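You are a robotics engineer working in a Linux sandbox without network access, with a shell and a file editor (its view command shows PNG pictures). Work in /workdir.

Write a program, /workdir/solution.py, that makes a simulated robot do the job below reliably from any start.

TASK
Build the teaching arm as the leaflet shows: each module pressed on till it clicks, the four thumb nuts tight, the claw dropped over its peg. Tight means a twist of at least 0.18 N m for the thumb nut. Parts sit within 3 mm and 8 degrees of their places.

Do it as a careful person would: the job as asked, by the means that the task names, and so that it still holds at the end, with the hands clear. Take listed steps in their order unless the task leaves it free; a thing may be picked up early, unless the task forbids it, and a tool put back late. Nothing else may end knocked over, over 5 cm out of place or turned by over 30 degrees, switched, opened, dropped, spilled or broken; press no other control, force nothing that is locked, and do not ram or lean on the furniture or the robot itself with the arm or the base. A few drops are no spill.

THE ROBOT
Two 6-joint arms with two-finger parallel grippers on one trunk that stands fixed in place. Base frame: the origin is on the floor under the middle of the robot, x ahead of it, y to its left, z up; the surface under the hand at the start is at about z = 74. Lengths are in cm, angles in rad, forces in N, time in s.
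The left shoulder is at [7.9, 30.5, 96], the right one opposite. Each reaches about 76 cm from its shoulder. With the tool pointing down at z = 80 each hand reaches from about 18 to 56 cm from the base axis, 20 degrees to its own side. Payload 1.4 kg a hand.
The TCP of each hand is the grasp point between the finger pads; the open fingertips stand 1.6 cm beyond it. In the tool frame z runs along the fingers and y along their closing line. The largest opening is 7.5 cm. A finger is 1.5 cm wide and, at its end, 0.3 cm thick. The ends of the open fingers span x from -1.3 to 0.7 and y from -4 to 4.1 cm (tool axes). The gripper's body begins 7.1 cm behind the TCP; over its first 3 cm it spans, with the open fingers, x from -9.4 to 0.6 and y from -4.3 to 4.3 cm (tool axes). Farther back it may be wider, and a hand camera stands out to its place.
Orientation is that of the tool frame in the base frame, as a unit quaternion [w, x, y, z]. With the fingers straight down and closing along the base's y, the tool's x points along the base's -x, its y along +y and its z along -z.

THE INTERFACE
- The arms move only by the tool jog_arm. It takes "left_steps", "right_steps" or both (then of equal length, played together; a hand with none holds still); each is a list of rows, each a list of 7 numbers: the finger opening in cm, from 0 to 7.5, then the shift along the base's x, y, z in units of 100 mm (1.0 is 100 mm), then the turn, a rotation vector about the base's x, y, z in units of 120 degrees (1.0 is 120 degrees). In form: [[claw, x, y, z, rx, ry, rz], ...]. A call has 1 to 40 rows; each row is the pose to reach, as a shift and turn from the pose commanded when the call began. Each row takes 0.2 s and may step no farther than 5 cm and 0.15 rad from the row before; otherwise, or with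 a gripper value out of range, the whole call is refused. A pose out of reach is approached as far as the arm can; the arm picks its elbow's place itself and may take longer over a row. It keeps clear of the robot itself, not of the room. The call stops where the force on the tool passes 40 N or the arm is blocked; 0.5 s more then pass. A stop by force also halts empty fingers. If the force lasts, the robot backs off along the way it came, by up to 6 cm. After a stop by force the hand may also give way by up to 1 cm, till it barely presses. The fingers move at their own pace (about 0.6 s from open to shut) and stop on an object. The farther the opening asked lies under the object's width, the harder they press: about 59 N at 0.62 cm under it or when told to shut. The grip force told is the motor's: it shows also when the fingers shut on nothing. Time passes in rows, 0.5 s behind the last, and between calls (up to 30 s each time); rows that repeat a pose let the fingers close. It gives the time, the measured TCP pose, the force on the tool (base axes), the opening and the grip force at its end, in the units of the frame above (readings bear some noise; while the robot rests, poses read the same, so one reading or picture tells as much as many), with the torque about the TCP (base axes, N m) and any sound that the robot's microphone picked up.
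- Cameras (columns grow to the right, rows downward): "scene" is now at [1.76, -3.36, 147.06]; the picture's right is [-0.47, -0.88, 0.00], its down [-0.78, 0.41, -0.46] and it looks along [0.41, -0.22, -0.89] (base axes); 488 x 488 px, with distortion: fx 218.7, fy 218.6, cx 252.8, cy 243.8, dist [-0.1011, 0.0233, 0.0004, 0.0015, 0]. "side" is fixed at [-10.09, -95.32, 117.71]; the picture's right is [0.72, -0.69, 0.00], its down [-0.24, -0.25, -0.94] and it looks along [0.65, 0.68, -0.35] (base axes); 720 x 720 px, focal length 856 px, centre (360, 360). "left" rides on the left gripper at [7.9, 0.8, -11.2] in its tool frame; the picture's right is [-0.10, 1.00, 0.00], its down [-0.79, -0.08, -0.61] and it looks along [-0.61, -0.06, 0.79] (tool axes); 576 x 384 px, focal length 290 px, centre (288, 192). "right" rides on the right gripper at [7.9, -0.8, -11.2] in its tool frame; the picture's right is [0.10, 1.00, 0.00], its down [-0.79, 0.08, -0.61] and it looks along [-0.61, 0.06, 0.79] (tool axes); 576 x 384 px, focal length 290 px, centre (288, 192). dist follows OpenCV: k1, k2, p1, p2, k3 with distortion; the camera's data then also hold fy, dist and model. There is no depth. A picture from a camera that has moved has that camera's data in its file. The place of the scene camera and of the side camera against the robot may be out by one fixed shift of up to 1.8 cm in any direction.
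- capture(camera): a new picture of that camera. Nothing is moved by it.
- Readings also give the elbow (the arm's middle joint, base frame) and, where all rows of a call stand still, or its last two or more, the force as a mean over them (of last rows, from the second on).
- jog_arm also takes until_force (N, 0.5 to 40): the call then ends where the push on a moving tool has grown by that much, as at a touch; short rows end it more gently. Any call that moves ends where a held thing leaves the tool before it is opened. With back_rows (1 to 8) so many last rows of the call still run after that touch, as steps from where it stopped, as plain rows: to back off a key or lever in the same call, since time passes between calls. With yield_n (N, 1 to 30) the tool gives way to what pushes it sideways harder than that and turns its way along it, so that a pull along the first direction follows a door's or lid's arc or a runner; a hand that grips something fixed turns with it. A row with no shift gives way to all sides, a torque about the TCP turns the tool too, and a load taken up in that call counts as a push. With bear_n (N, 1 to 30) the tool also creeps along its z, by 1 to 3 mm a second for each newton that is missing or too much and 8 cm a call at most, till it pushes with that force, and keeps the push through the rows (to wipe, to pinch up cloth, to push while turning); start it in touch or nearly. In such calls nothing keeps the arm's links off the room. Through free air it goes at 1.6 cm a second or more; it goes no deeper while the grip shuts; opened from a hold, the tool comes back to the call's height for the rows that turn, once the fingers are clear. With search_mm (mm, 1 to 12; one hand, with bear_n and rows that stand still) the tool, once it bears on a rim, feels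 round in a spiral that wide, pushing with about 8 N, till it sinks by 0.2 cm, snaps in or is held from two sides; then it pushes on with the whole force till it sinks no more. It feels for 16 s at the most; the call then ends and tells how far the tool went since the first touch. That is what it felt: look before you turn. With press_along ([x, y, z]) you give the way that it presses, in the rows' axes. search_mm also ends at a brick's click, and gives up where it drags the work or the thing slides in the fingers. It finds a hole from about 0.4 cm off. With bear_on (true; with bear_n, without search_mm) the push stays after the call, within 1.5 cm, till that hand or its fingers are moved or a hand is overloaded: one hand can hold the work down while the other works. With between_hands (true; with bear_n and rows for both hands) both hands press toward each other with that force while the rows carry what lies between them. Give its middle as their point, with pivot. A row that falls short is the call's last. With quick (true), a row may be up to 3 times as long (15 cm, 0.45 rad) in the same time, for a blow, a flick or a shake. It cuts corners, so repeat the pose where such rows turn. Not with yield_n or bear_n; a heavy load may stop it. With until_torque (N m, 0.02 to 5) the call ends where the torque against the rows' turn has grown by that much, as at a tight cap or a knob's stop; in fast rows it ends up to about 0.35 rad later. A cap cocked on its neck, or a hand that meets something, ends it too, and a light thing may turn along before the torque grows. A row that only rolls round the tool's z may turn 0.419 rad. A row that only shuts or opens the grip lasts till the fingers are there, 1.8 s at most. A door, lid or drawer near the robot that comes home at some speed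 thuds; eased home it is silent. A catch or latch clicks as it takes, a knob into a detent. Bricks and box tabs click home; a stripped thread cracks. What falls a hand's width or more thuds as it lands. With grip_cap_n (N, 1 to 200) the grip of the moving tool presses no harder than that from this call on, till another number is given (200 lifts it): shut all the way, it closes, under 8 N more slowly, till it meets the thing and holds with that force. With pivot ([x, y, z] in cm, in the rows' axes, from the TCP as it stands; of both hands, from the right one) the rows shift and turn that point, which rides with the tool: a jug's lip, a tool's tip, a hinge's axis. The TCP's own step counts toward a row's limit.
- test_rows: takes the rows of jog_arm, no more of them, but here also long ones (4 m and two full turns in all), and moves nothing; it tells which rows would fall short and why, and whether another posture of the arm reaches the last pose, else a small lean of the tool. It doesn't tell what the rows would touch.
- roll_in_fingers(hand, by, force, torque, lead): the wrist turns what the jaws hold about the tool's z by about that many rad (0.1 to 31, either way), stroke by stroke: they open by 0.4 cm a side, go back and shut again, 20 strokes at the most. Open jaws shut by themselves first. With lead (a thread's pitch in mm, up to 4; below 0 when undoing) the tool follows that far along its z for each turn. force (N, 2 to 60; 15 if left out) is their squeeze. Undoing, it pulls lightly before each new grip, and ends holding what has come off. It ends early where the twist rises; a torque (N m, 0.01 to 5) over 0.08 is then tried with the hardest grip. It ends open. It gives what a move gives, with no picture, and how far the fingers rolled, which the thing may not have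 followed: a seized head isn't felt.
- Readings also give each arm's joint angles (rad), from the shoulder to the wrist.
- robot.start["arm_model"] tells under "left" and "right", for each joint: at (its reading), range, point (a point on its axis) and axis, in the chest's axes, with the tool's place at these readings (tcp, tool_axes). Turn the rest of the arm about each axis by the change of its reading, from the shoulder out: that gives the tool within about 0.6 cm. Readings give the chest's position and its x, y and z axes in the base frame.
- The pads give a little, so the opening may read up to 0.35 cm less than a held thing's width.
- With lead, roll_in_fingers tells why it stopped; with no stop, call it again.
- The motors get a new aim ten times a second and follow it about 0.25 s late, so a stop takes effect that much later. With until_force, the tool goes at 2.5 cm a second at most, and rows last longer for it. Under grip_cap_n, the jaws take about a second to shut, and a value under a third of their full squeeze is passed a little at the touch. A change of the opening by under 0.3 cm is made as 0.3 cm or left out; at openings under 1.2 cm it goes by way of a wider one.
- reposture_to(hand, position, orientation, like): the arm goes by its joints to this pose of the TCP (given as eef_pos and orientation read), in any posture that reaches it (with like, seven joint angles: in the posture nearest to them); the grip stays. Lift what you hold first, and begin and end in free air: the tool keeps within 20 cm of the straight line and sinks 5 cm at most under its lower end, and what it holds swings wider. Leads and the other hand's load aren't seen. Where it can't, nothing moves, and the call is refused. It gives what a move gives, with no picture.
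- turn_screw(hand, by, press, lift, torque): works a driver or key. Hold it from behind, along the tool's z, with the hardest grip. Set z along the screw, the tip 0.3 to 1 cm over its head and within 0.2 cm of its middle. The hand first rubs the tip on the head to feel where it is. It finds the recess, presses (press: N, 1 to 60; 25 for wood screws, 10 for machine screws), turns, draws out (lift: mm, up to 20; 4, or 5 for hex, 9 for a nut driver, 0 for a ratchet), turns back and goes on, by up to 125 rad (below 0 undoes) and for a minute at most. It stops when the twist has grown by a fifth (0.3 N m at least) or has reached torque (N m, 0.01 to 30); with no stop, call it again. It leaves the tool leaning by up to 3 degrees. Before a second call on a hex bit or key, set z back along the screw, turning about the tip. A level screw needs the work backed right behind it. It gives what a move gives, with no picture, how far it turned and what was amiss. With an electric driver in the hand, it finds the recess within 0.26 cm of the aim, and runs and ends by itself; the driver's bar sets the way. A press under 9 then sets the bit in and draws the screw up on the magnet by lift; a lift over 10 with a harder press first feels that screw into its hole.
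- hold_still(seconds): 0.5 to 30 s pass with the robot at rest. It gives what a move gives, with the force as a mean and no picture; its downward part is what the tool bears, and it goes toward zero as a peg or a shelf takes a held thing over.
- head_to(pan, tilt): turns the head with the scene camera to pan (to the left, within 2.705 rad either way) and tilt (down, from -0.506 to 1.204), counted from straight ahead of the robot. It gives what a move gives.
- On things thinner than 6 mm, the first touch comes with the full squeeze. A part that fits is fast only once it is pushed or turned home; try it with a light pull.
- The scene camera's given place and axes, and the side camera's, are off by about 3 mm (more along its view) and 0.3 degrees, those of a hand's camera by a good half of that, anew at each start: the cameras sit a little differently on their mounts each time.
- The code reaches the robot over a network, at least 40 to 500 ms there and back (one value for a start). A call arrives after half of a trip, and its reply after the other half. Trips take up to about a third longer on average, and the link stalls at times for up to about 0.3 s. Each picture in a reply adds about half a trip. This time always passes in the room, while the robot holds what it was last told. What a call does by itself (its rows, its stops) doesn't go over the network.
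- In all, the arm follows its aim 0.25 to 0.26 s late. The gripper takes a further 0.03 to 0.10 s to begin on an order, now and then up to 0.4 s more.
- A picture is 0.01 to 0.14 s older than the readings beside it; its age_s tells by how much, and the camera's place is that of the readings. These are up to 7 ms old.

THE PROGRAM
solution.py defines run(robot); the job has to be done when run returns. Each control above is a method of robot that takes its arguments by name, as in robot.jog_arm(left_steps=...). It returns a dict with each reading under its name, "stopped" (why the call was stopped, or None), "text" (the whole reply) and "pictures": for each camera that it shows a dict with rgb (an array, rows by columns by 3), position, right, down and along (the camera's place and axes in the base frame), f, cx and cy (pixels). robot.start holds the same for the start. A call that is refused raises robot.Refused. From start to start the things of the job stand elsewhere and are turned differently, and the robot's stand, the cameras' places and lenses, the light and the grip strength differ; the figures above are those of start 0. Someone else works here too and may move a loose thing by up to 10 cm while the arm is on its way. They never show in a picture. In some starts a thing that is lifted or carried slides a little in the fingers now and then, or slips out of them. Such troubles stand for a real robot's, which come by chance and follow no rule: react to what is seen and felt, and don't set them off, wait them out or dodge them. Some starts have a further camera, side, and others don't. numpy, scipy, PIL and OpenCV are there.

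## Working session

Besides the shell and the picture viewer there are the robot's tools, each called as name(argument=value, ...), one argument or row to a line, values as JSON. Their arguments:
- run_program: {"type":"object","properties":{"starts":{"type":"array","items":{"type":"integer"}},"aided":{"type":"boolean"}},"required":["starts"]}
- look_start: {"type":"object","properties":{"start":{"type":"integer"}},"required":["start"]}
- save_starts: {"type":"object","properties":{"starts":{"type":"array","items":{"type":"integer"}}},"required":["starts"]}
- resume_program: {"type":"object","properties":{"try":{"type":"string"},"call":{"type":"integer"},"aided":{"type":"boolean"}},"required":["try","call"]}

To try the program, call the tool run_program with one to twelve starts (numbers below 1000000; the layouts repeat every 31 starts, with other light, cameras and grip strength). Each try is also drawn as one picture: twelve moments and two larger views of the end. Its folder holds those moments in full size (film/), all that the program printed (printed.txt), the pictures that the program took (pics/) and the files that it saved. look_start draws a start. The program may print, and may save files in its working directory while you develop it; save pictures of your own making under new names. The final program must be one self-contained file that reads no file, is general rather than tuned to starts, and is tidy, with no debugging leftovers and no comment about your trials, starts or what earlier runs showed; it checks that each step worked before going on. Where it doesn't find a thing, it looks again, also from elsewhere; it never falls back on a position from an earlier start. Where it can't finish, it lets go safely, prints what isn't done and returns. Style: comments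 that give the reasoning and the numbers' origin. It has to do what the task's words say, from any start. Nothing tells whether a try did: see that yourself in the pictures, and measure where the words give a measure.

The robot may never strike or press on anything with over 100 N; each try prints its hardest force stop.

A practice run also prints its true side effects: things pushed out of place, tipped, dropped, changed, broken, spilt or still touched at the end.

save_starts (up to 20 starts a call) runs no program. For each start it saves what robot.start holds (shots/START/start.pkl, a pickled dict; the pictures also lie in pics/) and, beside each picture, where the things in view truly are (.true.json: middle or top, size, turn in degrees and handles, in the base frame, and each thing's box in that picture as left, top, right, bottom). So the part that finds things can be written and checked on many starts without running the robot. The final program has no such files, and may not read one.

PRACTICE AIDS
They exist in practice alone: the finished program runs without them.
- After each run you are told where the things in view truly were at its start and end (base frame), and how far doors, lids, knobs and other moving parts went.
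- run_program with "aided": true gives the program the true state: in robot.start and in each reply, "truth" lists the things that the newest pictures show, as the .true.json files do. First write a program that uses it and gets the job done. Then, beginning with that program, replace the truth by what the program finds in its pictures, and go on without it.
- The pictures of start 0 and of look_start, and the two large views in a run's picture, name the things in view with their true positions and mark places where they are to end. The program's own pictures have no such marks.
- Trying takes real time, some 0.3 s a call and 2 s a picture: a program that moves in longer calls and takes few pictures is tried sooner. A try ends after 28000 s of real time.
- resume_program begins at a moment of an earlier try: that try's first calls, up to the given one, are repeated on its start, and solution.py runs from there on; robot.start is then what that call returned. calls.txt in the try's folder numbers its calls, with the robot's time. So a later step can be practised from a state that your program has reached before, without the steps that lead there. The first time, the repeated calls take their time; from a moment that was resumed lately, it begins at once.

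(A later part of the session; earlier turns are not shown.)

```bash
cd /workdir/src; cat e_arm.py
```

```text
# ---------------------------------------------------------------- the arms

JOINTS = [0, 1, 3, 4, 5, 6]                 # the third of the seven readings is a dummy
DOWN = np.diag([-1., 1., -1.])              # the tool pointing down, closing along y
WIDEST = 7.5
ROW_UNITS = np.array([10.] * 3 + [120 * DEG] * 3)

# A finger's sections along the tool's z: (z, x from, x to, thickness), from the hand pictures.
FINGER_SECTIONS = [(1.65, -.8, .25, .28), (-1., -2.8, .5, .72), (-5., -5.6, .4, 2.55),
                   (-7.1, -7.5, .4, 2.7)]


def finger_section(side, z, x0, x1, thickness):
    return [(x, side * y, z) for x in (x0, x1) for y in (0, thickness)]


FINGERS = {side: [Wedge(finger_section(side, *a), finger_section(side, *b))
                  for a, b in zip(FINGER_SECTIONS, FINGER_SECTIONS[1:])] for side in SIDES}
PALM = Shape([box(FINGER, (-9.4, .6), 13., (-9., -6.))])


def tool_axes(heading, tilt):
    """Fingers down, then swung by tilt about their closing line toward the heading."""
    return about(2, heading) @ about(1, -np.asarray(tilt, float)) @ DOWN


class Setback(Exception):
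    """A step went wrong in a way that a fresh attempt may mend; blame: by the way it was tried."""

    def __init__(self, reason, blame=True):
        super().__init__(reason)
        self.blame = blame


class Arm:
    """Kinematics and reading errors of one arm, and the moves that it makes.

    Joint angles are kept in one convention for both arms: swing, shoulder, elbow, wrist pitch,
    wrist yaw and roll, the last two being zero with the tool in the arm's plane.
    """

    # The readings' errors: six joint offsets, the sag of four joints under weight, and a shift.
    ERROR_SPREAD = [.035] * 6 + [.035] * 4 + [.5] * 3
    # What that model leaves over, and the joint travel (rad) after which it is a new draw.
    SLACK, SLACK_TRAVEL = np.array([.07] * 3 + [.25 * DEG] * 3), .6
    # Friction makes each joint stop about this far short of its command.
    STICTION = np.array([.1, .17, .17, .5, .33, .33]) * DEG
    # N m per rad between a joint's command and the link that it drives.
    STIFFNESS = np.array([300., 300., 300., 20., 20., 20.])

    def __init__(self, robot, side, kalman):
        self.robot, self.side, self.kalman = robot, side, kalman
        model = robot.start['arm_model'][side]
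        chest = np.array(robot.start['chest position'])
        points, axes = np.array(model['point'])[JOINTS] + chest, np.array(model['axis'])[JOINTS]
        tool = pose(chest + model['tcp'], nearest_rotation(np.array(model['tool_axes']).T))
        outward = unit((points[1] - points[0]) * [1, 1, 0])
        self.signs = np.sign([axes[0, 2], 1, 1, 1, -axes[4] @ outward, axes[5] @ tool[:3, 2]])
        self.zero = np.array([0, 0, 0, 0, np.pi / 2, 0])
        limits = self.signs * (np.array(model['range'])[JOINTS].T - self.zero)
        self.limits = np.sort(limits, 0)
        q = self.signs * (np.array(model['at'])[JOINTS] - self.zero)
        # Links as complex numbers (up + i outward), each for a joint angle of zero.
        wrist = points[4] + axes[4] * ((points[5] - points[4]) @ axes[4])
        chain = np.vstack([points[:4], wrist])
        self.links = (np.diff(chain @ UP + 1j * chain @ outward)
                      * np.exp(-1j * np.r_[0, np.cumsum(q[1:4])]))
        self.foot, self.grip_offset = points[0], (tool[:3, 3] - wrist) @ tool[:3, :3]

        self.q, self.aim = q, q
        self.opening = self.gap = WIDEST
        self.errors = np.zeros(len(self.ERROR_SPREAD))
        kalman.enrol(self, self.ERROR_SPREAD)
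        self.tool = Frame(kalman, self, np.eye(4), self.SLACK)
        self.table_tint = np.zeros(3, 'f4')
        view = View(robot.start['pictures'][side], self.table_tint)
        self.reported_mount = inv(tool) @ view.reported
        self.camera = Frame(kalman, self.tool, self.reported_mount, [.15] * 3 + [.3 * DEG] * 3)
        self.held, self.clicks = None, 0
        self.drag, self.offset = np.zeros(6), np.zeros(6)

    # ---- kinematics

    def skeleton(self, q):
        """Tool poses, and the places of foot, shoulder, elbow, wrist and wrist centre."""
        q = np.asarray(q)
        pitch = np.concatenate([0 * q[..., :1], np.cumsum(q[..., 1:4], -1)], -1)
        plane = np.cumsum(self.links * np.exp(1j * pitch), -1)
        plane = np.concatenate([0 * plane[..., :1], plane], -1)[..., None]
        swing = about(2, q[..., 0])
        joints = self.foot + plane.real * UP + plane.imag * swing[..., None, :, 0]
        R = (swing @ about(1, pitch[..., 3] - np.pi) @ about(0, -q[..., 4])
             @ about(2, -q[..., 5]) @ DOWN)
        return pose(joints[..., 4, :] + R @ self.grip_offset, R), joints

    def forward(self, q):
        return self.skeleton(q)[0]

    def inverse(self, T):
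        """Elbow-up joint angles for poses as the motors read them; NaN where out of reach."""
        wrist = T[..., :3, 3] - T[..., :3, :3] @ self.grip_offset - self.foot
        swing = np.arctan2(wrist[..., 1], wrist[..., 0])
        M = about(2, -swing) @ T[..., :3, :3] @ DOWN
        pitch = np.arctan2(M[..., 0, 2], M[..., 2, 2]) + np.pi
        yaw = np.arcsin(np.clip(M[..., 1, 2], -1, 1))
        roll = -np.arctan2(M[..., 1, 0], M[..., 1, 1])
        column, upper, fore, hand = self.links
        reach = (wrist[..., 2] + 1j * np.hypot(wrist[..., 0], wrist[..., 1])
                 - column - hand * np.exp(1j * pitch))
        cosine = (abs(reach) ** 2 - abs(upper) ** 2 - abs(fore) ** 2) / (2 * abs(upper * fore))
        elbow = np.arccos(np.where(abs(cosine) < 1, cosine, np.nan)) - np.angle(fore / upper)
        shoulder = np.angle(reach) - np.angle(upper + fore * np.exp(1j * elbow))
        return np.stack([swing, shoulder, elbow, pitch - shoulder - elbow, yaw, roll], -1)

    def room(self, q):
        """The least angle by which joints may still turn; the elbow counts as ending straight."""
        straight = -np.angle(self.links[2] / self.links[1])
        room = np.minimum(q - self.limits[0], self.limits[1] - q).min(-1)
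        return np.nan_to_num(np.minimum(room, .5 * (q[..., 2] - straight)), nan=-1.)

    def jacobian(self, q):
        T, joints = self.skeleton(q)
        swing = about(2, q[0])
        yaw_axis = -(swing @ about(1, q[1:4].sum() - np.pi))[:, 0]
        axes = np.array([UP, swing[:, 1], swing[:, 1], swing[:, 1], yaw_axis, T[:3, 2]])
        return np.vstack([np.cross(axes, T[:3, 3] - joints[[0, 1, 2, 3, 4, 4]]).T, axes.T])

    def sag(self, q):
        """The pattern of the weight's torque on the shoulder, elbow and two wrist joints."""
        T, joints = self.skeleton(q)
        hand = T[..., :3, :] @ [-4.4, 0, -14., 1]
        places = np.concatenate([joints, hand[..., None, :]], -2) @ about(2, q[..., 0])
        _, shoulder, elbow, wrist, _, hand = np.moveaxis(places[..., 0], -1, 0)
        sideways = (places[..., 5, 1] - places[..., 4, 1]) * -np.cos(q[..., 1:4].sum(-1))
        return np.stack([hand + elbow + .7 * wrist - 2.7 * shoulder,
                         hand + .7 * wrist - 1.7 * elbow, hand - wrist, sideways], -1) / 50

    def bent(self, q):
        bent = q + self.errors[:6]
        bent[..., 1:5] += self.sag(q) * self.errors[6:10]
        return bent

    def true_pose(self, q):
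        return pose(self.errors[10:]) @ self.forward(self.bent(np.asarray(q)))

    def joints_for(self, T):
        """The readings at which the tool truly has this pose."""
        bent = self.inverse(pose(-self.errors[10:]) @ T @ inv(self.tool.local))
        q = bent
        for _ in range(3):
            q = q + bent - self.bent(q)
        return q

    # ---- the filter's side

    @property
    def pose(self):
        return self.true_pose(self.q)

    def locate(self):
        slopes = np.zeros((6, len(self.kalman.cov)))
        J = self.jacobian(self.bent(self.q))
        slopes[:, self.index] = np.c_[J, J[:, 1:5] * self.sag(self.q), np.eye(6)[:, :3]]
        return self.pose, slopes

    def shift(self, step):
        self.errors = self.errors + step

    def unsettle(self, keep):
        self.kalman.fade(self.tool, keep, self.SLACK)
        self.tool.local = nudged(np.eye(4), keep * step_between(np.eye(4), self.tool.local))

    def arrive(self, T):
        """Takes in a new reading of the tool's pose."""
        q = self.inverse(T)
        if np.isfinite(q).all():
            self.unsettle(.9 * np.exp(-np.abs(q - self.q).sum() / self.SLACK_TRAVEL))
            self.q = q

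    def read(self, reply):
        q = self.signs * (np.array(reply[self.side + '_joint angles'])[JOINTS] - self.zero)
        self.arrive(pose(reply[self.side + '_eef_pos'], self.forward(q)[:3, :3]))
        self.gap, self.squeeze = reply[self.side + '_finger_gap'], reply[self.side + '_finger_force']
        self.force = np.array(reply[self.side + '_force'])
        self.torque = np.array(reply[self.side + '_ft_torque'])

    def listen(self, reply):
        heard = str(reply.get('heard'))
        self.clicks += 'snap' in heard or 'click' in heard
        if reply.get('heard') or reply.get('stopped'): log('   HEARD', heard, reply.get('stopped'))   #DEV
        return reply

    def capture(self):
        reply = self.listen(self.robot.capture(camera=self.side))
        view = View(reply['pictures'][self.side], self.table_tint)
        view.n = getattr(self.robot, 'n', 0)   #DEV
        self.recall(view)
        return view

    def recall(self, view):
        """Takes the arm to stand as it did for this picture."""
        self.arrive(view.reported @ inv(self.reported_mount))

    def hand_items(self):
        T = self.tool.pose
        return [(wedge, T @ pose((0, side * self.gap / 2, 0)))
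                for side in SIDES for wedge in FINGERS[side]] + [(PALM, T)]

    # ---- moving

    def jog(self, path, openings=None, quick=False):
        """Plays joint angles row by row; the rows count from the last command."""
        openings = np.broadcast_to(self.opening if openings is None else openings, len(path))
        stride = 13. if quick else 4.5
        rows = [(q, float(opening)) for a, b, opening in zip([self.aim, *path], path, openings)
                for q in self.between(a, b, stride)]
        for first in range(0, len(rows), 40):
            stretch, start = rows[first:first + 40], self.forward(self.aim)
            steps = [[opening, *(step_between(start, self.forward(q)) / ROW_UNITS).tolist()]
                     for q, opening in stretch]
            reply = self.listen(self.robot.jog_arm(**{self.side + '_steps': steps}, quick=quick))
            self.read(reply)
            self.aim, self.opening = stretch[-1]
            if reply['stopped']:
                # A stop sets the command to the reading.
                self.aim, self.offset = self.q, np.zeros(6)
                raise Setback(reply['stopped'])

    def between(self, start, end, stride):
        """Joint angles from start (left out) to end, the tool making at most this stride."""
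        poses = self.forward(np.linspace(start, end, 5))
        steps = np.array([step_between(a, b) for a, b in zip(poses, poses[1:])])
        count = 4 * max(np.linalg.norm(steps[:, :3], axis=1).max() / stride,
                        np.linalg.norm(steps[:, 3:], axis=1).max() / (.032 * stride))
        return list(np.linspace(start, end, max(1, int(np.ceil(count))) + 1)[1:])

    def line(self, waypoints, stride, start=None):
        """Tool poses along straight lines through the waypoints."""
        poses = [self.tool.pose if start is None else start]
        for T in waypoints:
            origin, step = poses[-1], step_between(poses[-1], T)
            count = int(max(np.linalg.norm(step[:3]) / stride, np.linalg.norm(step[3:]) / .09)) + 1
            poses += [nudged(origin, step * (k + 1) / count) for k in range(count)]
        return poses[1:]

    def rows_for(self, poses):
        """Commands that lead the tool through the poses, allowing for each joint's friction."""
        path = self.joints_for(np.array(poses))
        if not np.isfinite(path).all():
            raise Setback('the arm cannot reach that far')
        rows = []
        for before, q in zip(np.vstack([self.q, path]), path):
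            self.drag = np.clip(self.drag + 4 * (q - before), -self.STICTION, self.STICTION)
            rows.append(q + self.drag + self.offset)
        return rows

    def give(self, force, point):
        """How far beyond its place each joint is to be sent to push with this force at a point.

        The wrist is far softer than the arm, so a command that merely lies below a tilted tool
        would push along the fingers and shove the work aside.
        """
        lever = point - self.tool.pose[:3, 3]
        return self.jacobian(self.q).T @ np.r_[force, np.cross(lever, force)] / 100 / self.STIFFNESS

    def steer(self, *waypoints, stride=1., free=True):
        """Straight moves; where they end free of any touch, they show what commands are off by."""
        rows = self.rows_for(self.line(waypoints, stride))
        self.jog(rows + rows[-1:])
        if free:
            self.offset = self.aim - self.q - self.drag
```

```bash
cd /workdir/src; cat f_world.py
```

```text
# ---------------------------------------------------------------- finding and following things

TRAY_SLOTS = {f'{kind} {n + 1}': pose((7.5 - 5 * n, y, TRAY_TOP))
              for kind, y in (('spacer', 2.8), ('nut', -2.8)) for n in range(4)}
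# Large and many-coloured things are sought first, so that small ones can't be seen in them.
SOUGHT = ['base', 'leaflet', 'tray', 'deck', 'board', 'battery', 'radio', 'disc', 'forearm',
          'upper', 'claw', 'shoulder', 'servo', 'elbow', 'head']
PLATEAUS = {'tray': TRAY_TOP, 'stand': STAND_TOP, 'base': BASE_TOP, 'deck': .55}
# The kit is laid out with its x to the robot's right, give or take 45 degrees.
LAID_OUT = about(2, np.arange(-145, -30, 11) * DEG)
UPRIGHT = about(2, np.arange(0, 360, 12) * DEG)
TOPPLED = np.concatenate([UPRIGHT @ about(axis, angle * DEG) for axis, angle in
                          ((0, 90), (0, -90), (1, 90), (1, -90), (0, 180))])
HALF_TURN = pose(yaw=np.pi)
FLAT_STEPS = [0, 1, 5]          # the ways in which a thing can move on a level surface
# The leaflet is found by its foot, with a strip of table before it.
LEAFLET_FOOT = Shape(Shape([box(WHITE, (0, 9), 41.5, (-.2, 0))]).placed(
    pose(R=about(1, -LEAFLET_SLOPE))) + [box(TABLE, (-2.5, 0), 41.5, (0, .1))])
# The share of a thing's expected edges that shows when it is where it is thought to be is
# about 0.8, and under 0.4 when it is not.
SURE, ASTRAY = .6, .45


def best_pose(evidence, shape, poses, spread, rounds=5):
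    """The best of the poses in the given pictures, bettered by ever smaller random steps.

    spread gives the steps' axes and sizes, a row for each. Returns a merit (1: the whole shape
    shows in its own colours) and the pose.
    """
    def score(poses, thinning=1):
        return sum(np.array(e.score(shape, poses, thinning)) for e in evidence)

    if len(poses) > 100:
        rough = np.concatenate([score(poses[i:i + 500], 5)[0] for i in range(0, len(poses), 500)])
        poses = poses[np.argsort(-rough)[:100]]
    chance, middle = np.random.default_rng(0), pose(shape.middle)
    for size in .65 ** np.arange(rounds + 1):
        scores = score(poses)
        best, (gain, shown, whole) = poses[scores[0].argmax()], scores[:, scores[0].argmax()]
        steps = size * chance.normal(size=(40, len(spread))) @ spread
        steps[0] = 0
        poses = np.array([nudged(best @ middle, step) for step in steps]) @ inv(middle)
    return gain / 3 / max(shown, .8 * whole), best


class World:
    """The arms and the things on the table, kept up to date from hand-camera pictures."""

    def __init__(self, robot):
        self.kalman = Filter()
        self.arms = [Arm(robot, side, self.kalman) for side in ('right', 'left')]
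        self.things = {name: Thing(self.kalman, name)
                       for name in SOUGHT + ['stand'] + list(TRAY_SLOTS)}
        for name, slot in TRAY_SLOTS.items():
            self[name].rest_on(self['tray'], slot, spread6(.04, .02, .5, 0))
        self['stand'].rest_on(self['deck'], pose(-UP * STAND_TOP), spread6(.05, 0, 0, 1))

    def __getitem__(self, name):
        return self.things[name]

    def known(self, but=()):
        return [t for t in self.things.values() if t.known and t not in but]

    def family(self, thing):
        """The thing and all that stands on it."""
        return [t for t in self.things.values()
                if t is thing or t.found and thing in t.chain() and t.name != 'stand']

    def ground(self, places):
        """The height of the level surface under each place."""
        level = np.full(len(places), TABLE_Z)
        for thing in self.known():
            if thing.name in PLATEAUS:
                inside = (abs(move(inv(thing.pose), places)[:, :2]) < thing.shape.high[:2]).all(1)
                level[inside] = np.maximum(level[inside], thing.pose[2, 3] + PLATEAUS[thing.name])
        return level

    # ---- following

    def study(self, arm, view):
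        """Updates all from a picture; returns how well it bears out each thing that it shows."""
        things = [t for t in self.known() if t.name not in ('leaflet', 'stand')]
        supports = {}
        while True:
            others = self.known(but=things)
            step, drop, edges = fit_edges(self.kalman, view, arm.camera, things, lambda: [
                (t.shape, t.pose) for t in others] + arm.hand_items())
            clear = {t: e.support() for t, e in edges.items() if e.trust.sum() > 8}
            supports.update(clear)
            astray = [t for t in clear if clear[t] < ASTRAY]
            if not astray:
                self.kalman.settle(drop)
                self.edges = edges; snap(self, arm, view, supports)     #DEV
                return supports
            self.kalman.shift(-step)
            things = [t for t in things if t not in astray]

    def shown(self, thing, supports):
        return max(supports.get(t, 0) for t in self.family(thing))

    def confirm(self, arm, view, supports, thing):
        """Makes sure that the picture shows the thing, and what it stands on, where they are."""
        for doubted in dict.fromkeys([thing.chain()[-1], thing]):
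            if self.shown(doubted, supports) < SURE:
                if not self.recover(arm, view, doubted):
                    doubted.found = False
                    raise Setback(f'the {doubted.name} is not where it was')
                supports = self.study(arm, view)
        for stray, support in supports.items():
            near = np.linalg.norm(stray.pose[:3, 3] - arm.tool.pose[:3, 3]) < 25
            if support < .25 and near and stray.parent is None and stray is not thing:
                self.find(arm, view, stray)

    def follow_held(self, arm, view):
        """As study, allowing that the thing in the hand has slid along the pads."""
        thing, before = arm.held, self.kalman.save()
        supports = self.study(arm, view)
        if supports.get(thing, 0) < max(SURE, .88 * thing.support):
            steady = self.kalman.save()
            self.kalman.restore(before)
            slide = np.array([.4, .03, .4, DEG, 10 * DEG, DEG])
            self.kalman.loosen(thing, slide)
            slid = self.study(arm, view)
            if slid.get(thing, 0) < ASTRAY and self.relock(arm, view, thing, 2 * slide):
                slid = self.study(arm, view)
            if slid.get(thing, 0) > max(ASTRAY, supports.get(thing, 0) + .04):
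                log('   SLID', fmt(step_between(before[1][self.kalman.members.index(thing)]['local'], thing.local)), supports.get(thing), slid[thing])   #DEV
                supports = slid
            else:
                self.kalman.restore(steady)
        thing.support = supports.get(thing, 0)
        return supports

    # ---- searching

    def evidence(self, arm, view, but=()):
        return Evidence(view, arm.camera.pose,
                        [(t.shape, t.pose) for t in self.known(but)] + arm.hand_items())

    def whole_shape(self, thing):
        family = self.family(thing)
        if len(family) == 1:
            return thing.shape
        return Shape([solid for t in family for solid in t.shape.placed(inv(thing.pose) @ t.pose)])

    def search(self, thing, evidence, turns, levels):
        """Where the thing shows best when lying on one of the levels, and how convincingly."""
        shape = self.whole_shape(thing)
        cell = .3 + .06 * shape.radius
        poses, spots_at = [], {}
        for R, level in itertools.product(turns, levels):
            height = round(level - (CUBE * (shape.high - shape.low) / 2 @ R[2]).min(), 2)
            if (level, height) not in spots_at:
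                spots = np.unique((evidence.spots(shape, height)[:, :2] / cell).round(), axis=0)
                spots = np.c_[spots * cell, np.full(len(spots), height)]
                keep = (spots[:, 0] > 20) & (spots[:, 0] < 88) & (abs(spots[:, 1]) < 85)
                if thing.name != 'deck':
                    keep &= abs(self.ground(spots) - level) < .1
                spots_at[level, height] = spots[keep]
            poses.append(pose(spots_at[level, height] - R @ shape.middle, R))
        poses = np.concatenate(poses)
        if not len(poses):
            return 0, None
        return best_pose([evidence], shape, poses, np.diag(spread6(.6 * cell, 0, 0, 6))[FLAT_STEPS])

    def recover(self, arm, view, thing):
        """Looks for a thing near its last place, then all over the picture."""
        return (self.relock(arm, view, thing, spread6(1, .3 if thing.parent else 0, 0, 8))
                or self.find(arm, view, thing))

    def relock(self, arm, view, thing, spread):
        """Catches a thing that is a little farther off than its edges can be followed."""
        saved, shape = self.kalman.save(), self.whole_shape(thing)
        axes = thing.parent.pose[:3, :3] if thing.parent else np.eye(3)
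        steps = np.diag(np.hypot(spread, spread6(0, .3, 0, 0))) @ np.kron(np.eye(2), axes.T)
        poses = np.array([nudged(thing.pose, step)
                          for step in np.random.default_rng(0).normal(size=(400, 6)) @ steps])
        _, T = best_pose([self.evidence(arm, view, self.family(thing))], shape, poses, steps / 2)
        seen = inv(arm.camera.pose) @ T
        self.kalman.loosen(thing, spread)
        if thing is not arm.held:
            self.kalman.loosen(arm, .1 * np.array(arm.ERROR_SPREAD))
        thing.found = True
        thing.insist(arm.camera, seen, [.2, .2, .6] + [4 * DEG] * 3)
        return self.accept(arm, view, thing, saved)

    def find(self, arm, view, thing):
        """Searches the whole picture for a thing that has been moved or has fallen."""
        saved, last = self.kalman.save(), thing.pose
        thing.found = False
        evidence = self.evidence(arm, view)
        levels = [TABLE_Z] + [t.pose[2, 3] + PLATEAUS[t.name] for t in self.known()
                              if t.name in PLATEAUS and thing.name not in ('base', 'tray')]
        if thing.name == 'deck':
            levels = [TABLE_Z, TABLE_Z + STAND_TOP]
        finds = [self.search(thing, evidence, UPRIGHT, levels)]
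        if thing.name not in PLATEAUS:
            merit, T = self.search(thing, evidence, TOPPLED, levels)
            finds.append((merit - .08, T))
        for merit, T in sorted(finds, key=lambda find: -find[0]):
            log('   find', thing.name, round(float(merit), 2), T is not None and (T[:3, 3].round(1), round(lean_of(T) / DEG)))   #DEV
            if merit < .2:
                break
            # Most parts look the same after half a turn: take the lesser turn then.
            shape = self.whole_shape(thing)
            turned = T @ pose(shape.middle) @ HALF_TURN @ pose(-shape.middle)
            gains = evidence.score(shape, np.array([T, turned]))[0]
            if gains[1] > .93 * gains[0] and (turned[:3, :3] * last[:3, :3]).sum() > (
                    T[:3, :3] * last[:3, :3]).sum():
                T = turned
            level = lean_of(T) < .1 and thing.name != 'deck'
            thing.rest_on(None, T, spread6(1, .05, .5, 6) if level else spread6(1, .4, 5, 6))
            if self.accept(arm, view, thing, saved):
                return True
        self.kalman.restore(saved)
        return False

    def accept(self, arm, view, thing, saved):
        """Keeps a guess at a thing's place if the picture's edges bear it out."""
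        support = self.shown(thing, self.study(arm, view))
        log('   guess', thing.name, round(float(support), 2), thing.pose[:3, 3], round(yaw_of(thing.pose) / DEG))   #DEV
        if support < SURE:
            self.kalman.restore(saved)
        return support >= SURE

    def read_peg(self, arm, view, disc):
        """Only its small peg shows how the round disc is turned, so that takes a near picture."""
        poses = disc.pose @ pose(yaw=np.arange(-90, 90, 4) * DEG)
        evidence = self.evidence(arm, view, but=[disc])
        T = poses[evidence.score(DISC_TOP, poses)[0].argmax()]
        if T[1, 0] > 0:
            T = T @ HALF_TURN
        log('   peg', round(yaw_of(disc.pose) / DEG), round(yaw_of(T) / DEG))   #DEV
        if abs(step_between(disc.pose, T)[5]) > 6 * DEG:
            disc.rest_on(None, T, spread6(.2, .05, .5, 5))
            self.study(arm, view)

    # ---- the first look round

    @staticmethod
    def take_tint(arm, views):
        """Takes the table's colour from the pictures' top rows, which show little else."""
        tint = np.median(np.vstack([view.features[:100:3, ::3] for view in views]), (0, 1))
        arm.table_tint = arm.table_tint + tint
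        for view in views:
            view.features -= tint

    def sight_base(self, arm, view):
        arm.recall(view)
        base = self['base']
        return self.search(base, self.evidence(arm, view, but=[base]), LAID_OUT, [TABLE_Z])

    def survey(self, shots):
        """Finds every thing from pictures (arm, view) of the whole table."""
        base, on_table = self['base'], spread6(1, .02, .1, 6)
        # The base's known shape first tells each arm how far off its readings are.
        for arm in self.arms:
            views = [view for owner, view in shots if owner is arm]
            self.take_tint(arm, views)
            finds = [self.sight_base(arm, view) for view in views]
            order = np.argsort([-merit for merit, _ in finds])
            merit, T = finds[order[0]]
            log('base merits', arm.side, np.array([m for m, _ in finds]))   #DEV
            if merit > .15:
                arm.recall(views[order[0]])
                seen = inv(arm.camera.pose) @ T
                if not base.known:
                    base.rest_on(None, T, spread6(10, .02, .1, 60))
                base.insist(arm.camera, seen, [.6, .6, 2.] + [6 * DEG] * 3)
                for k in order:
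                    arm.recall(views[k])
                    self.study(arm, views[k])
        evidence = []
        for arm, view in shots:
            arm.recall(view)
            evidence.append(self.evidence(arm, view))
        for name in SOUGHT[1:]:
            thing = self[name]
            if name == 'leaflet':
                # It stands behind the base, facing the robot.
                poses = np.array([pose(base.pose[:3, 3] + [x, y, 0], yaw=yaw * DEG)
                                  for x in range(10, 34, 2) for y in range(-15, 16, 3)
                                  for yaw in (-8, 0, 8)])
                finds = [(1, best_pose(evidence, LEAFLET_FOOT, poses,
                                       np.diag(on_table)[FLAT_STEPS])[1])]
            else:
                level = TABLE_Z + (STAND_TOP if name == 'deck' else 0)
                finds = [self.search(thing, e, LAID_OUT, [level]) for e in evidence]
            merit, T = max(finds, key=lambda find: find[0])
            thing.merit = round(float(merit), 2)   #DEV
            if merit > .2:
                before = self.known()
                thing.rest_on(None, T, on_table)
                for e in evidence:
                    e.explain([(t.shape, t.pose) for t in self.known(but=before)])
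        for arm, view in shots:
            arm.recall(view)
            for thing, support in self.study(arm, view).items():
                thing.support = max(thing.support, support)
        log('survey', {n: (getattr(self[n], 'merit', 0), round(float(self[n].support), 2)) for n in SOUGHT})   #DEV
        for name in SOUGHT[2:]:
            self[name].found &= self[name].support > ASTRAY
```

```bash
cd /workdir/src; cat g_plan.py
```

```text
# ---------------------------------------------------------------- keeping clear

def finger_points():
    sections = np.array(FINGER_SECTIONS)[::-1]
    points = []
    for z in (1.65, 1.1, .5, -.2, -1, -1.9, -2.9, -4, -5, -6, -7.1):
        x0, x1, thickness = (np.interp(z, sections[:, 0], sections[:, k]) for k in (1, 2, 3))
        count = int(np.ceil((x1 - x0) / (.7 - .12 * z))) + 1
        points += [(x, y, z) for x in np.linspace(x0, x1, count) for y in (0, thickness)]
    return np.array(points)


FINGER_POINTS = finger_points()
# Balls (x, y, z, radius) around the gripper's body, the wrist, the camera and its strut.
HAND_BALLS = np.array([(x, y, -8.8, 1.8) for x in (-7.8, -4.4, -1.) for y in (-2.8, 0, 2.8)]
                      + [(-4.4, 0, z, 3.8) for z in (-11.5, -15, -19)]
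                      + [(x, 0, -13., 1.2) for x in (1, 3.5, 6)] + [(8.8, 0, -12.5, 2.9)])
PLATFORM = Shape([box(ANY, (-12, 15.5), 90., (82, 92))])       # what the arms are bolted to


def clearance(world, arm, qs, opening, ignore=(), floor=TABLE_Z):
    """The free space around the arm and its load at each set of joint angles, less a margin."""
    qs = np.atleast_2d(qs)
    local = np.vstack([(FINGER_POINTS + [0, opening / 2, 0]) * [1, side, 1] for side in SIDES]
                      + [HAND_BALLS[:, :3]])
    radii = np.r_[np.zeros(2 * len(FINGER_POINTS)), HAND_BALLS[:, 3]]
    radii = radii + .04 * np.linalg.norm(local - [0, 0, 1.], axis=1)
    if arm.held:
        skin = move(arm.held.local, arm.held.shape.skin()[0][::4])
        local, radii = np.vstack([local, skin]), np.r_[radii, np.full(len(skin), .1)]
    points = move_each(arm.true_pose(qs) @ arm.tool.local, local)
    joints = arm.skeleton(arm.bent(qs))[1]
    links = np.array([[1, 0, 0], [.5, .5, 0], [.25, .75, 0], [0, 1, 0], [0, 0, 1]]) @ joints[:, 2:]
    points, radii = np.concatenate([points, links], 1), np.r_[radii, np.full(5, 6.)]
    free = points[..., 2] - floor
    obstacles = [(t.shape, t.pose) for t in world.known(ignore) if t is not arm.held]
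    for shape, T in obstacles + [(PLATFORM, np.eye(4))]:
        inside = (points - T[:3, 3]) @ T[:3, :3]
        near = np.maximum(shape.low - inside, inside - shape.high).max(-1) < radii + 4
        if near.any():
            free[near] = np.minimum(free[near], shape.distance(inside[near]))
    return np.minimum((free - radii).min(1), 4)


def lifted(arm, q, level):
    """Joint angles with the tool raised to this level, drawn in where the reach needs it."""
    T = arm.true_pose(q)
    inward = unit((arm.foot - T[:3, 3]) * [1, 1, 0])
    shifts = np.outer(np.arange(0, 25, 1.5), inward) + UP * max(0, level - T[2, 3])
    options = arm.joints_for(pose(shifts) @ T @ arm.tool.local)
    return options[np.argmax(arm.room(options) > min(.08, arm.room(q) - .01))]


def travel(world, arm, goal, opening=None):
    """Moves to joint angles by the lowest of a few routes that keeps well clear of everything."""
    opening = arm.opening if opening is None else opening
    width = arm.gap if arm.held else max(opening, arm.gap)
    if not np.isfinite(goal).all():
        raise Setback('the arm cannot reach that far')
    heights = arm.true_pose([arm.q, goal])[:, 2, 3]
    routes = [[arm.q, goal]] + [[arm.q, lifted(arm, arm.q, level), lifted(arm, goal, level), goal]
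                                for level in heights.min() + np.array([3, 6, 9, 13, 17, 22, 28])]
    best = None
    for route in routes:
        if not np.isfinite(route).all():
            continue
        path = np.array([route[0]] + [q for a, b in zip(route, route[1:])
                                      for q in arm.between(a, b, 1.2)])
        # Loose parts may have been moved unseen, so the way also stays above the tallest.
        free = clearance(world, arm, path, width, floor=TABLE_Z + 4.5)
        hops = np.linalg.norm(np.diff(arm.true_pose(path)[:, :3, 3], axis=0), axis=1)
        run = np.r_[0, np.cumsum(hops)]
        # The ends may be tight, but the way has to open out from them.
        wanted = np.minimum(2.5, np.minimum(free[0] + .15 * run, free[-1] + .15 * (run[-1] - run)))
        shortfall = (wanted - free).max()
        if best is None or shortfall < best[0] - .1:
            best = shortfall, path, free
        if shortfall < .3:
            break
    shortfall, path, free = best
    if free.min() < min(0, free[0], free[-1]) - .1:
        raise Setback('there is no clear way')
    # The arm trails its aim and cuts corners, so it goes slowly where there is little room.
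    rows, k = [], 0
    while k < len(path) - 1:
        k = min(k + int(np.clip(free[max(0, k - 3):k + 5].min(), 1, 3.5)), len(path) - 1)
        rows.append(path[k])
    arm.jog(rows + rows[-1:], opening)
    # At rest in free air the command lies within a few millimetres of the reading.
    reading = arm.forward(arm.q)
    limit = spread6(.4, .4, 1.5, 1.5)
    lag = np.clip(step_between(reading, arm.forward(arm.aim)), -limit, limit)
    arm.aim = arm.inverse(nudged(reading, lag))
    arm.drag = np.clip(4 * (goal - path[max(0, len(path) - 5)]), -arm.STICTION, arm.STICTION)
    arm.offset = arm.aim - arm.q - arm.drag


def vantage(world, arm, spot, height=23., swing=0.):
    """Joint angles that show the hand camera a spot, a little short of where the fingers hide it.

    The tool is that high above the table and heads away from the shoulder, turned by swing.
    """
    way = (spot - arm.foot)[:2]
    for rise, tilt in itertools.product((0, 6), (0, 10, 20, 30, -10, -20, 40)):
        R = tool_axes(np.arctan2(way[1], way[0]) + swing, tilt * DEG)
        eye, sight = R @ arm.camera.local[:3, 3], R @ about(1, -28 * DEG) @ UP
        length = (TABLE_Z + height + rise + eye[2] - spot[2]) / -sight[2]
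        q = arm.joints_for(pose(spot - length * sight - eye, R))
        if arm.room(q) > .1 and clearance(world, arm, q, WIDEST)[0] > 2:
            return q
    return None


# ---------------------------------------------------------------- choosing grips

PAD = np.array([-.4, 0, .9])        # the middle of a fingertip's pad, in the tool frame
FIRST_TURN = -50 * DEG              # what a nut is turned by before it is let go

# The closing direction in degrees (None: any), the place and width between the pads, the least
# height of the fingertips and the best height of the pads, all in the part's frame.
Hold = collections.namedtuple('Hold', 'closing x y width floor best')
# Who takes a part how, how it is turned on arrival, and how far the fingers open at each end.
Plan = collections.namedtuple('Plan', 'cost arm grip spin opening release')


class Part:
    """How a part goes on: onto what, where, how deep it slides in, and how it can be held."""

    def __init__(self, name, host, place, depth, clicks, holds):
        self.name, self.host, self.seat, self.depth = name, host, pose(place), depth
        self.kind, self.clicks = name.rstrip(' 1234'), clicks
        self.holds = [Hold(*hold) for hold in holds]


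# In the leaflet's order. A depth is the height of the wall, peg or stud that the part goes over.
PARTS = [
    Part('board', 'base', (6.79, 3.02, 1.4), .5, True,
         [(0, 0, 0, 5.6, .65, 0), (90, 0, 0, 4., .65, 0)]),
    Part('battery', 'base', (6.79, -3.79, 1.4), .5, False,
         [(0, 0, 0, 5.6, .7, 0), (90, 0, 0, 3., .7, 0)]),
    Part('servo', 'base', (-4.21, 0, 1.4), .5, True,
         [(0, 0, 0, 4., .9, 2.2), (90, 0, 0, 2., .9, 2.2)]),
    Part('radio', 'board', (1.39, 0, 1.7), .64, True,
         [(0, 0, 0, 1.4, .3, 0), (90, 0, 0, 2.4, .3, 0)]),
    *[Part(f'spacer {n + 1}', 'base', (x, y, 1.4), 5., False, [(None, 0, 0, 1.4, 1., 2.6)])
      for n, (x, y) in enumerate(STUDS)],
    Part('deck', 'base', (-4.2, 0, 5.2), 1.2, False,
         [(90, 0, 0, 5.2, -.6, .3)]
         + [(0, x, y, 2.2, -.6, .3) for x in (-4.5, 4.5) for y in (-3.8, 3.8)]),
    *[Part(f'nut {n + 1}', 'base', (x, y, 5.8), .58, False, [(None, 0, 0, 2.5, .25, 0)])
      for n, (x, y) in enumerate(STUDS)],
    Part('disc', 'servo', (0, 0, 4.42), .82, True, [(None, 0, 0, 5.2, .2, 0)]),
    Part('shoulder', 'disc', (0, 0, 1.3), .88, True,
         [(0, 0, 0, 4.2, .5, 1.8), (90, 0, 0, 2.85, .5, 2.1)]),
    Part('upper', 'shoulder', (0, 0, 3.4), .88, True,
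         [(0, 0, 0, 3., .3, 1.), (90, 0, 0, 3., .5, 2.5)]),
    Part('elbow', 'upper', (0, 0, 5.8), .88, True,
         [(0, 0, 0, 3.2, .4, 1.5), (90, 0, 0, 2.45, .4, 1.7)]),
    Part('forearm', 'elbow', (0, 0, 2.7), .88, True,
         [(90, .3, 0, 2.4, .25, 0), (0, 0, 0, 1.36, 1.8, 0)]),
    Part('head', 'forearm', (0, 0, 1.75), .88, True,
         [(90, 0, 0, 2.6, .3, 1.3), (0, .24, 0, 2.7, .4, 1.6)]),
    Part('claw', 'forearm', (7.5, 0, .45), .88, False,
         [(90, -.2, 0, 3.35, .3, 0), (0, 0, 0, 3., 1.3, 0)]),
]


class Grip:
    """One way to hold a part: the tool's pose in the part's frame, and the hold that it uses."""

    def __init__(self, hold, heading, tilt):
        self.hold, self.heading, self.tilt = hold, heading, tilt
        R = tool_axes(heading, tilt)
        tips = (np.array([[-.9, 0, 1.65], [.4, 0, 1.65]]) - PAD) @ R[2]
        self.centre = np.array([hold.x, hold.y, max(hold.best, hold.floor - tips.min())])
        self.pose = pose(self.centre - R @ PAD, R)

    def standoff(self, shape):
        """How far the tool has to draw back for its fingertips to be 2 cm clear of the part."""
        distances = np.arange(4.5, 12, .5)
        tips = move(self.pose, np.outer(1.65 - distances, UP))
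        return distances[np.argmax(shape.distance(tips) > 2)]


def back(T, distance):
    """A tool's pose drawn back along its fingers."""
    return T @ pose(-UP * distance)


def grips_of(part):
    return [Grip(hold, heading * DEG, tilt * DEG) for hold in part.holds
            for heading in (range(0, 360, 15) if hold.closing is None
                            else (hold.closing + 90, hold.closing + 270))
            for tilt in range(-20, 56, 5)]


def strain(arm, poses, rise):
    """How awkward it is to go straight up by rise from these tool poses; inf if impossible."""
    qs = np.array([arm.joints_for(raised(poses, height)) for height in (-.5, rise)])
    room = arm.room(qs).min(0)
    cost = (np.maximum(.3 - room, 0) * 6) ** 2 + .3 * np.nan_to_num(qs[0, ..., 4:] ** 2).sum(-1)
    return np.where(room > .05, cost, np.inf)


def awkwardness(part, grips, fitting):
    """What speaks against each grip as such.

    The more the tool is tilted, the flatter the camera sees the joint and the more a push slides.
    """
    tilts = np.array([grip.tilt for grip in grips])
    second_best = np.array([grip.hold.width != part.holds[0].width for grip in grips])
    return (2.5 * (tilts - 10 * DEG) ** 2 + .4 * second_best) * (1 if fitting else .3)


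def hand_room(world, arm, thing, poses, grip, rise, spares):
    """The widest of these extra openings with which the hand has room, and how much it has."""
    poses = [*poses, *(back(poses[-1], d) for d in (1.5, 3, 5)),
             *(raised(poses[0], h) for h in (rise / 2, rise))]
    qs = arm.joints_for(np.array(poses))
    if not np.isfinite(qs).all():
        return None, -1
    for spare in spares:
        opening = min(grip.hold.width + spare, WIDEST)
        free = clearance(world, arm, qs, opening, ignore=[thing]).min()
        if free > .05:
            break
    return opening, free


def plan_move(world, part, source, target, fitting, whim):
    """The easiest arm and grip for taking a part from one pose to another: a Plan, or None.

    whim(n) gives random costs, so that a fresh attempt does not repeat a grip that failed.
    """
    thing, grips = world[part.name], grips_of(part)
    poses = np.array([grip.pose for grip in grips])
    rise = part.depth + 2 if fitting else 2.5
    ends = pose(yaw=np.array([0, FIRST_TURN] if fitting and part.kind == 'nut' else [0.]))
    # A part that is round all over may arrive turned any way.
    spins = pose(yaw=np.arange(0, 360, 15 if part.kind in ('nut', 'spacer') else 360) * DEG)
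    options = []
    for arm in world.arms:
        cost = strain(arm, source @ poses, 3.5) + awkwardness(part, grips, fitting) + whim(len(grips))
        able = np.flatnonzero(np.isfinite(cost))
        for spin in spins if len(able) else []:
            there = strain(arm, (target @ spin @ ends)[:, None] @ poses[able], rise).mean(0)
            options += [(c, arm, grips[k], spin) for c, k in zip(cost[able] + there, able)
                        if np.isfinite(c)]
    best, checked = None, {}
    for cost, arm, grip, spin in sorted(options, key=lambda option: option[0])[:400]:
        if best and cost > best.cost:
            break
        if (arm, grip) not in checked:
            checked[arm, grip] = hand_room(world, arm, thing, [source @ grip.pose], grip, 3.5,
                                           (2.4, 1.6, 1.1))
        opening, free = checked[arm, grip]
        if free < 0:
            continue
        release, free_there = hand_room(world, arm, thing, target @ spin @ ends @ grip.pose, grip,
                                        rise, (1.4, .9))
        cost += .6 * (2.4 + grip.hold.width - opening) + 3 * max(0, .2 - min(free, free_there))
        if free_there > 0 and (not best or cost < best.cost):
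            best = Plan(cost, arm, grip, spin, opening, release)
    return best


def free_spots(world, thing):
    """Level poses of a thing on bare table, before and beside the base."""
    y = world['base'].pose[1, 3]
    places = np.array([(x, y + dy, TABLE_Z) for x in range(33, 58, 4) for dy in range(-32, 33, 4)])
    free = np.min([t.shape.distance(move(inv(t.pose), places + UP))
                   for t in world.known(but=[thing])], 0)
    places = places[free > thing.shape.radius + 2]
    centred = pose(-thing.shape.middle * [1, 1, 0])
    return pose(places[:, None], yaw=np.arange(-180, 1, 30) * DEG).reshape(-1, 4, 4) @ centred


def plan_stopover(world, part, source, target, whim):
    """A spot on the table by way of which a part reaches its seat with ease.

    The hand takes a new grip there, or the other hand takes over. Returns the cost of the second
    move, the spot and the plan of the first move, or None.
    """
    grips = grips_of(part)
    poses = np.array([grip.pose for grip in grips])
    spots = free_spots(world, world[part.name])
    legs = np.full((2, len(spots)), np.inf)
    for arm in world.arms:
        for leg, end, rise, fitting in ((legs[0], source, 3.5, False),
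                                        (legs[1], target, part.depth + 2, True)):
            cost = strain(arm, end @ poses, rise) + awkwardness(part, grips, fitting)
            best = [k for k in np.argsort(cost)[:14] if np.isfinite(cost[k])]
            if best and len(spots):
                through = strain(arm, spots[:, None] @ poses[best], 3.5) + cost[best]
                np.minimum(leg, through.min(1), out=leg)
    total = .5 * legs[0] + legs[1] + whim(len(spots))
    found = []
    for k in np.argsort(total)[:60:3]:
        first = np.isfinite(total[k]) and plan_move(world, part, source, spots[k], False, whim)
        second = first and plan_move(world, part, spots[k], target, True, whim)
        if second:
            found.append((second.cost + .2 * first.cost, spots[k], first))
        if len(found) == 3:
            break
    return min(found, key=lambda option: option[0], default=None)


def stroke_poses(tilt, headings):
    """The tool's poses around a nut at the origin, its fingertips kept well above the deck."""
    return pose(yaw=headings) @ Grip(Hold(None, 0, 0, 2.5, .35, 0), 0, tilt).pose


def plan_strokes(world, nut, place, opening, last_arm):
    """The arm and the tool poses, in clockwise order, that run a nut down soonest.

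    Upright, the hand reaches only the near studs; tilted, it swings about the nut's axis.
    """
    best = np.inf, None, None
    for arm, tilt in itertools.product(world.arms, np.arange(5, 56, 5) * DEG):
        way = place - arm.foot
        poses = stroke_poses(tilt, np.arctan2(way[1], way[0]) + np.arange(100, -101, -5) * DEG)
        qs = arm.joints_for(pose(place) @ poses)
        able = arm.room(qs) > .08
        if able.sum() > 6:
            able[able] = clearance(world, arm, qs[able], opening, ignore=[nut]) > 0
        longest = max((list(run) for ok, run in itertools.groupby(range(len(able)), able.item) if ok),
                      key=len, default=[])
        sweep = 5 * len(longest) - 5
        if sweep >= 30:
            # Seven turns; a stroke loses some 20 degrees to lag and 1.4 s to the fingers.
            seconds = 2500 / (sweep - 20) * (sweep / 50 + 1.4) + 12 * (arm is not last_arm)
            if seconds + 25 * tilt < best[0]:
                best = seconds + 25 * tilt, arm, poses[longest]
    if best[1] is None:
        raise Setback('no hand has room to turn it')
    return best[1:]
```

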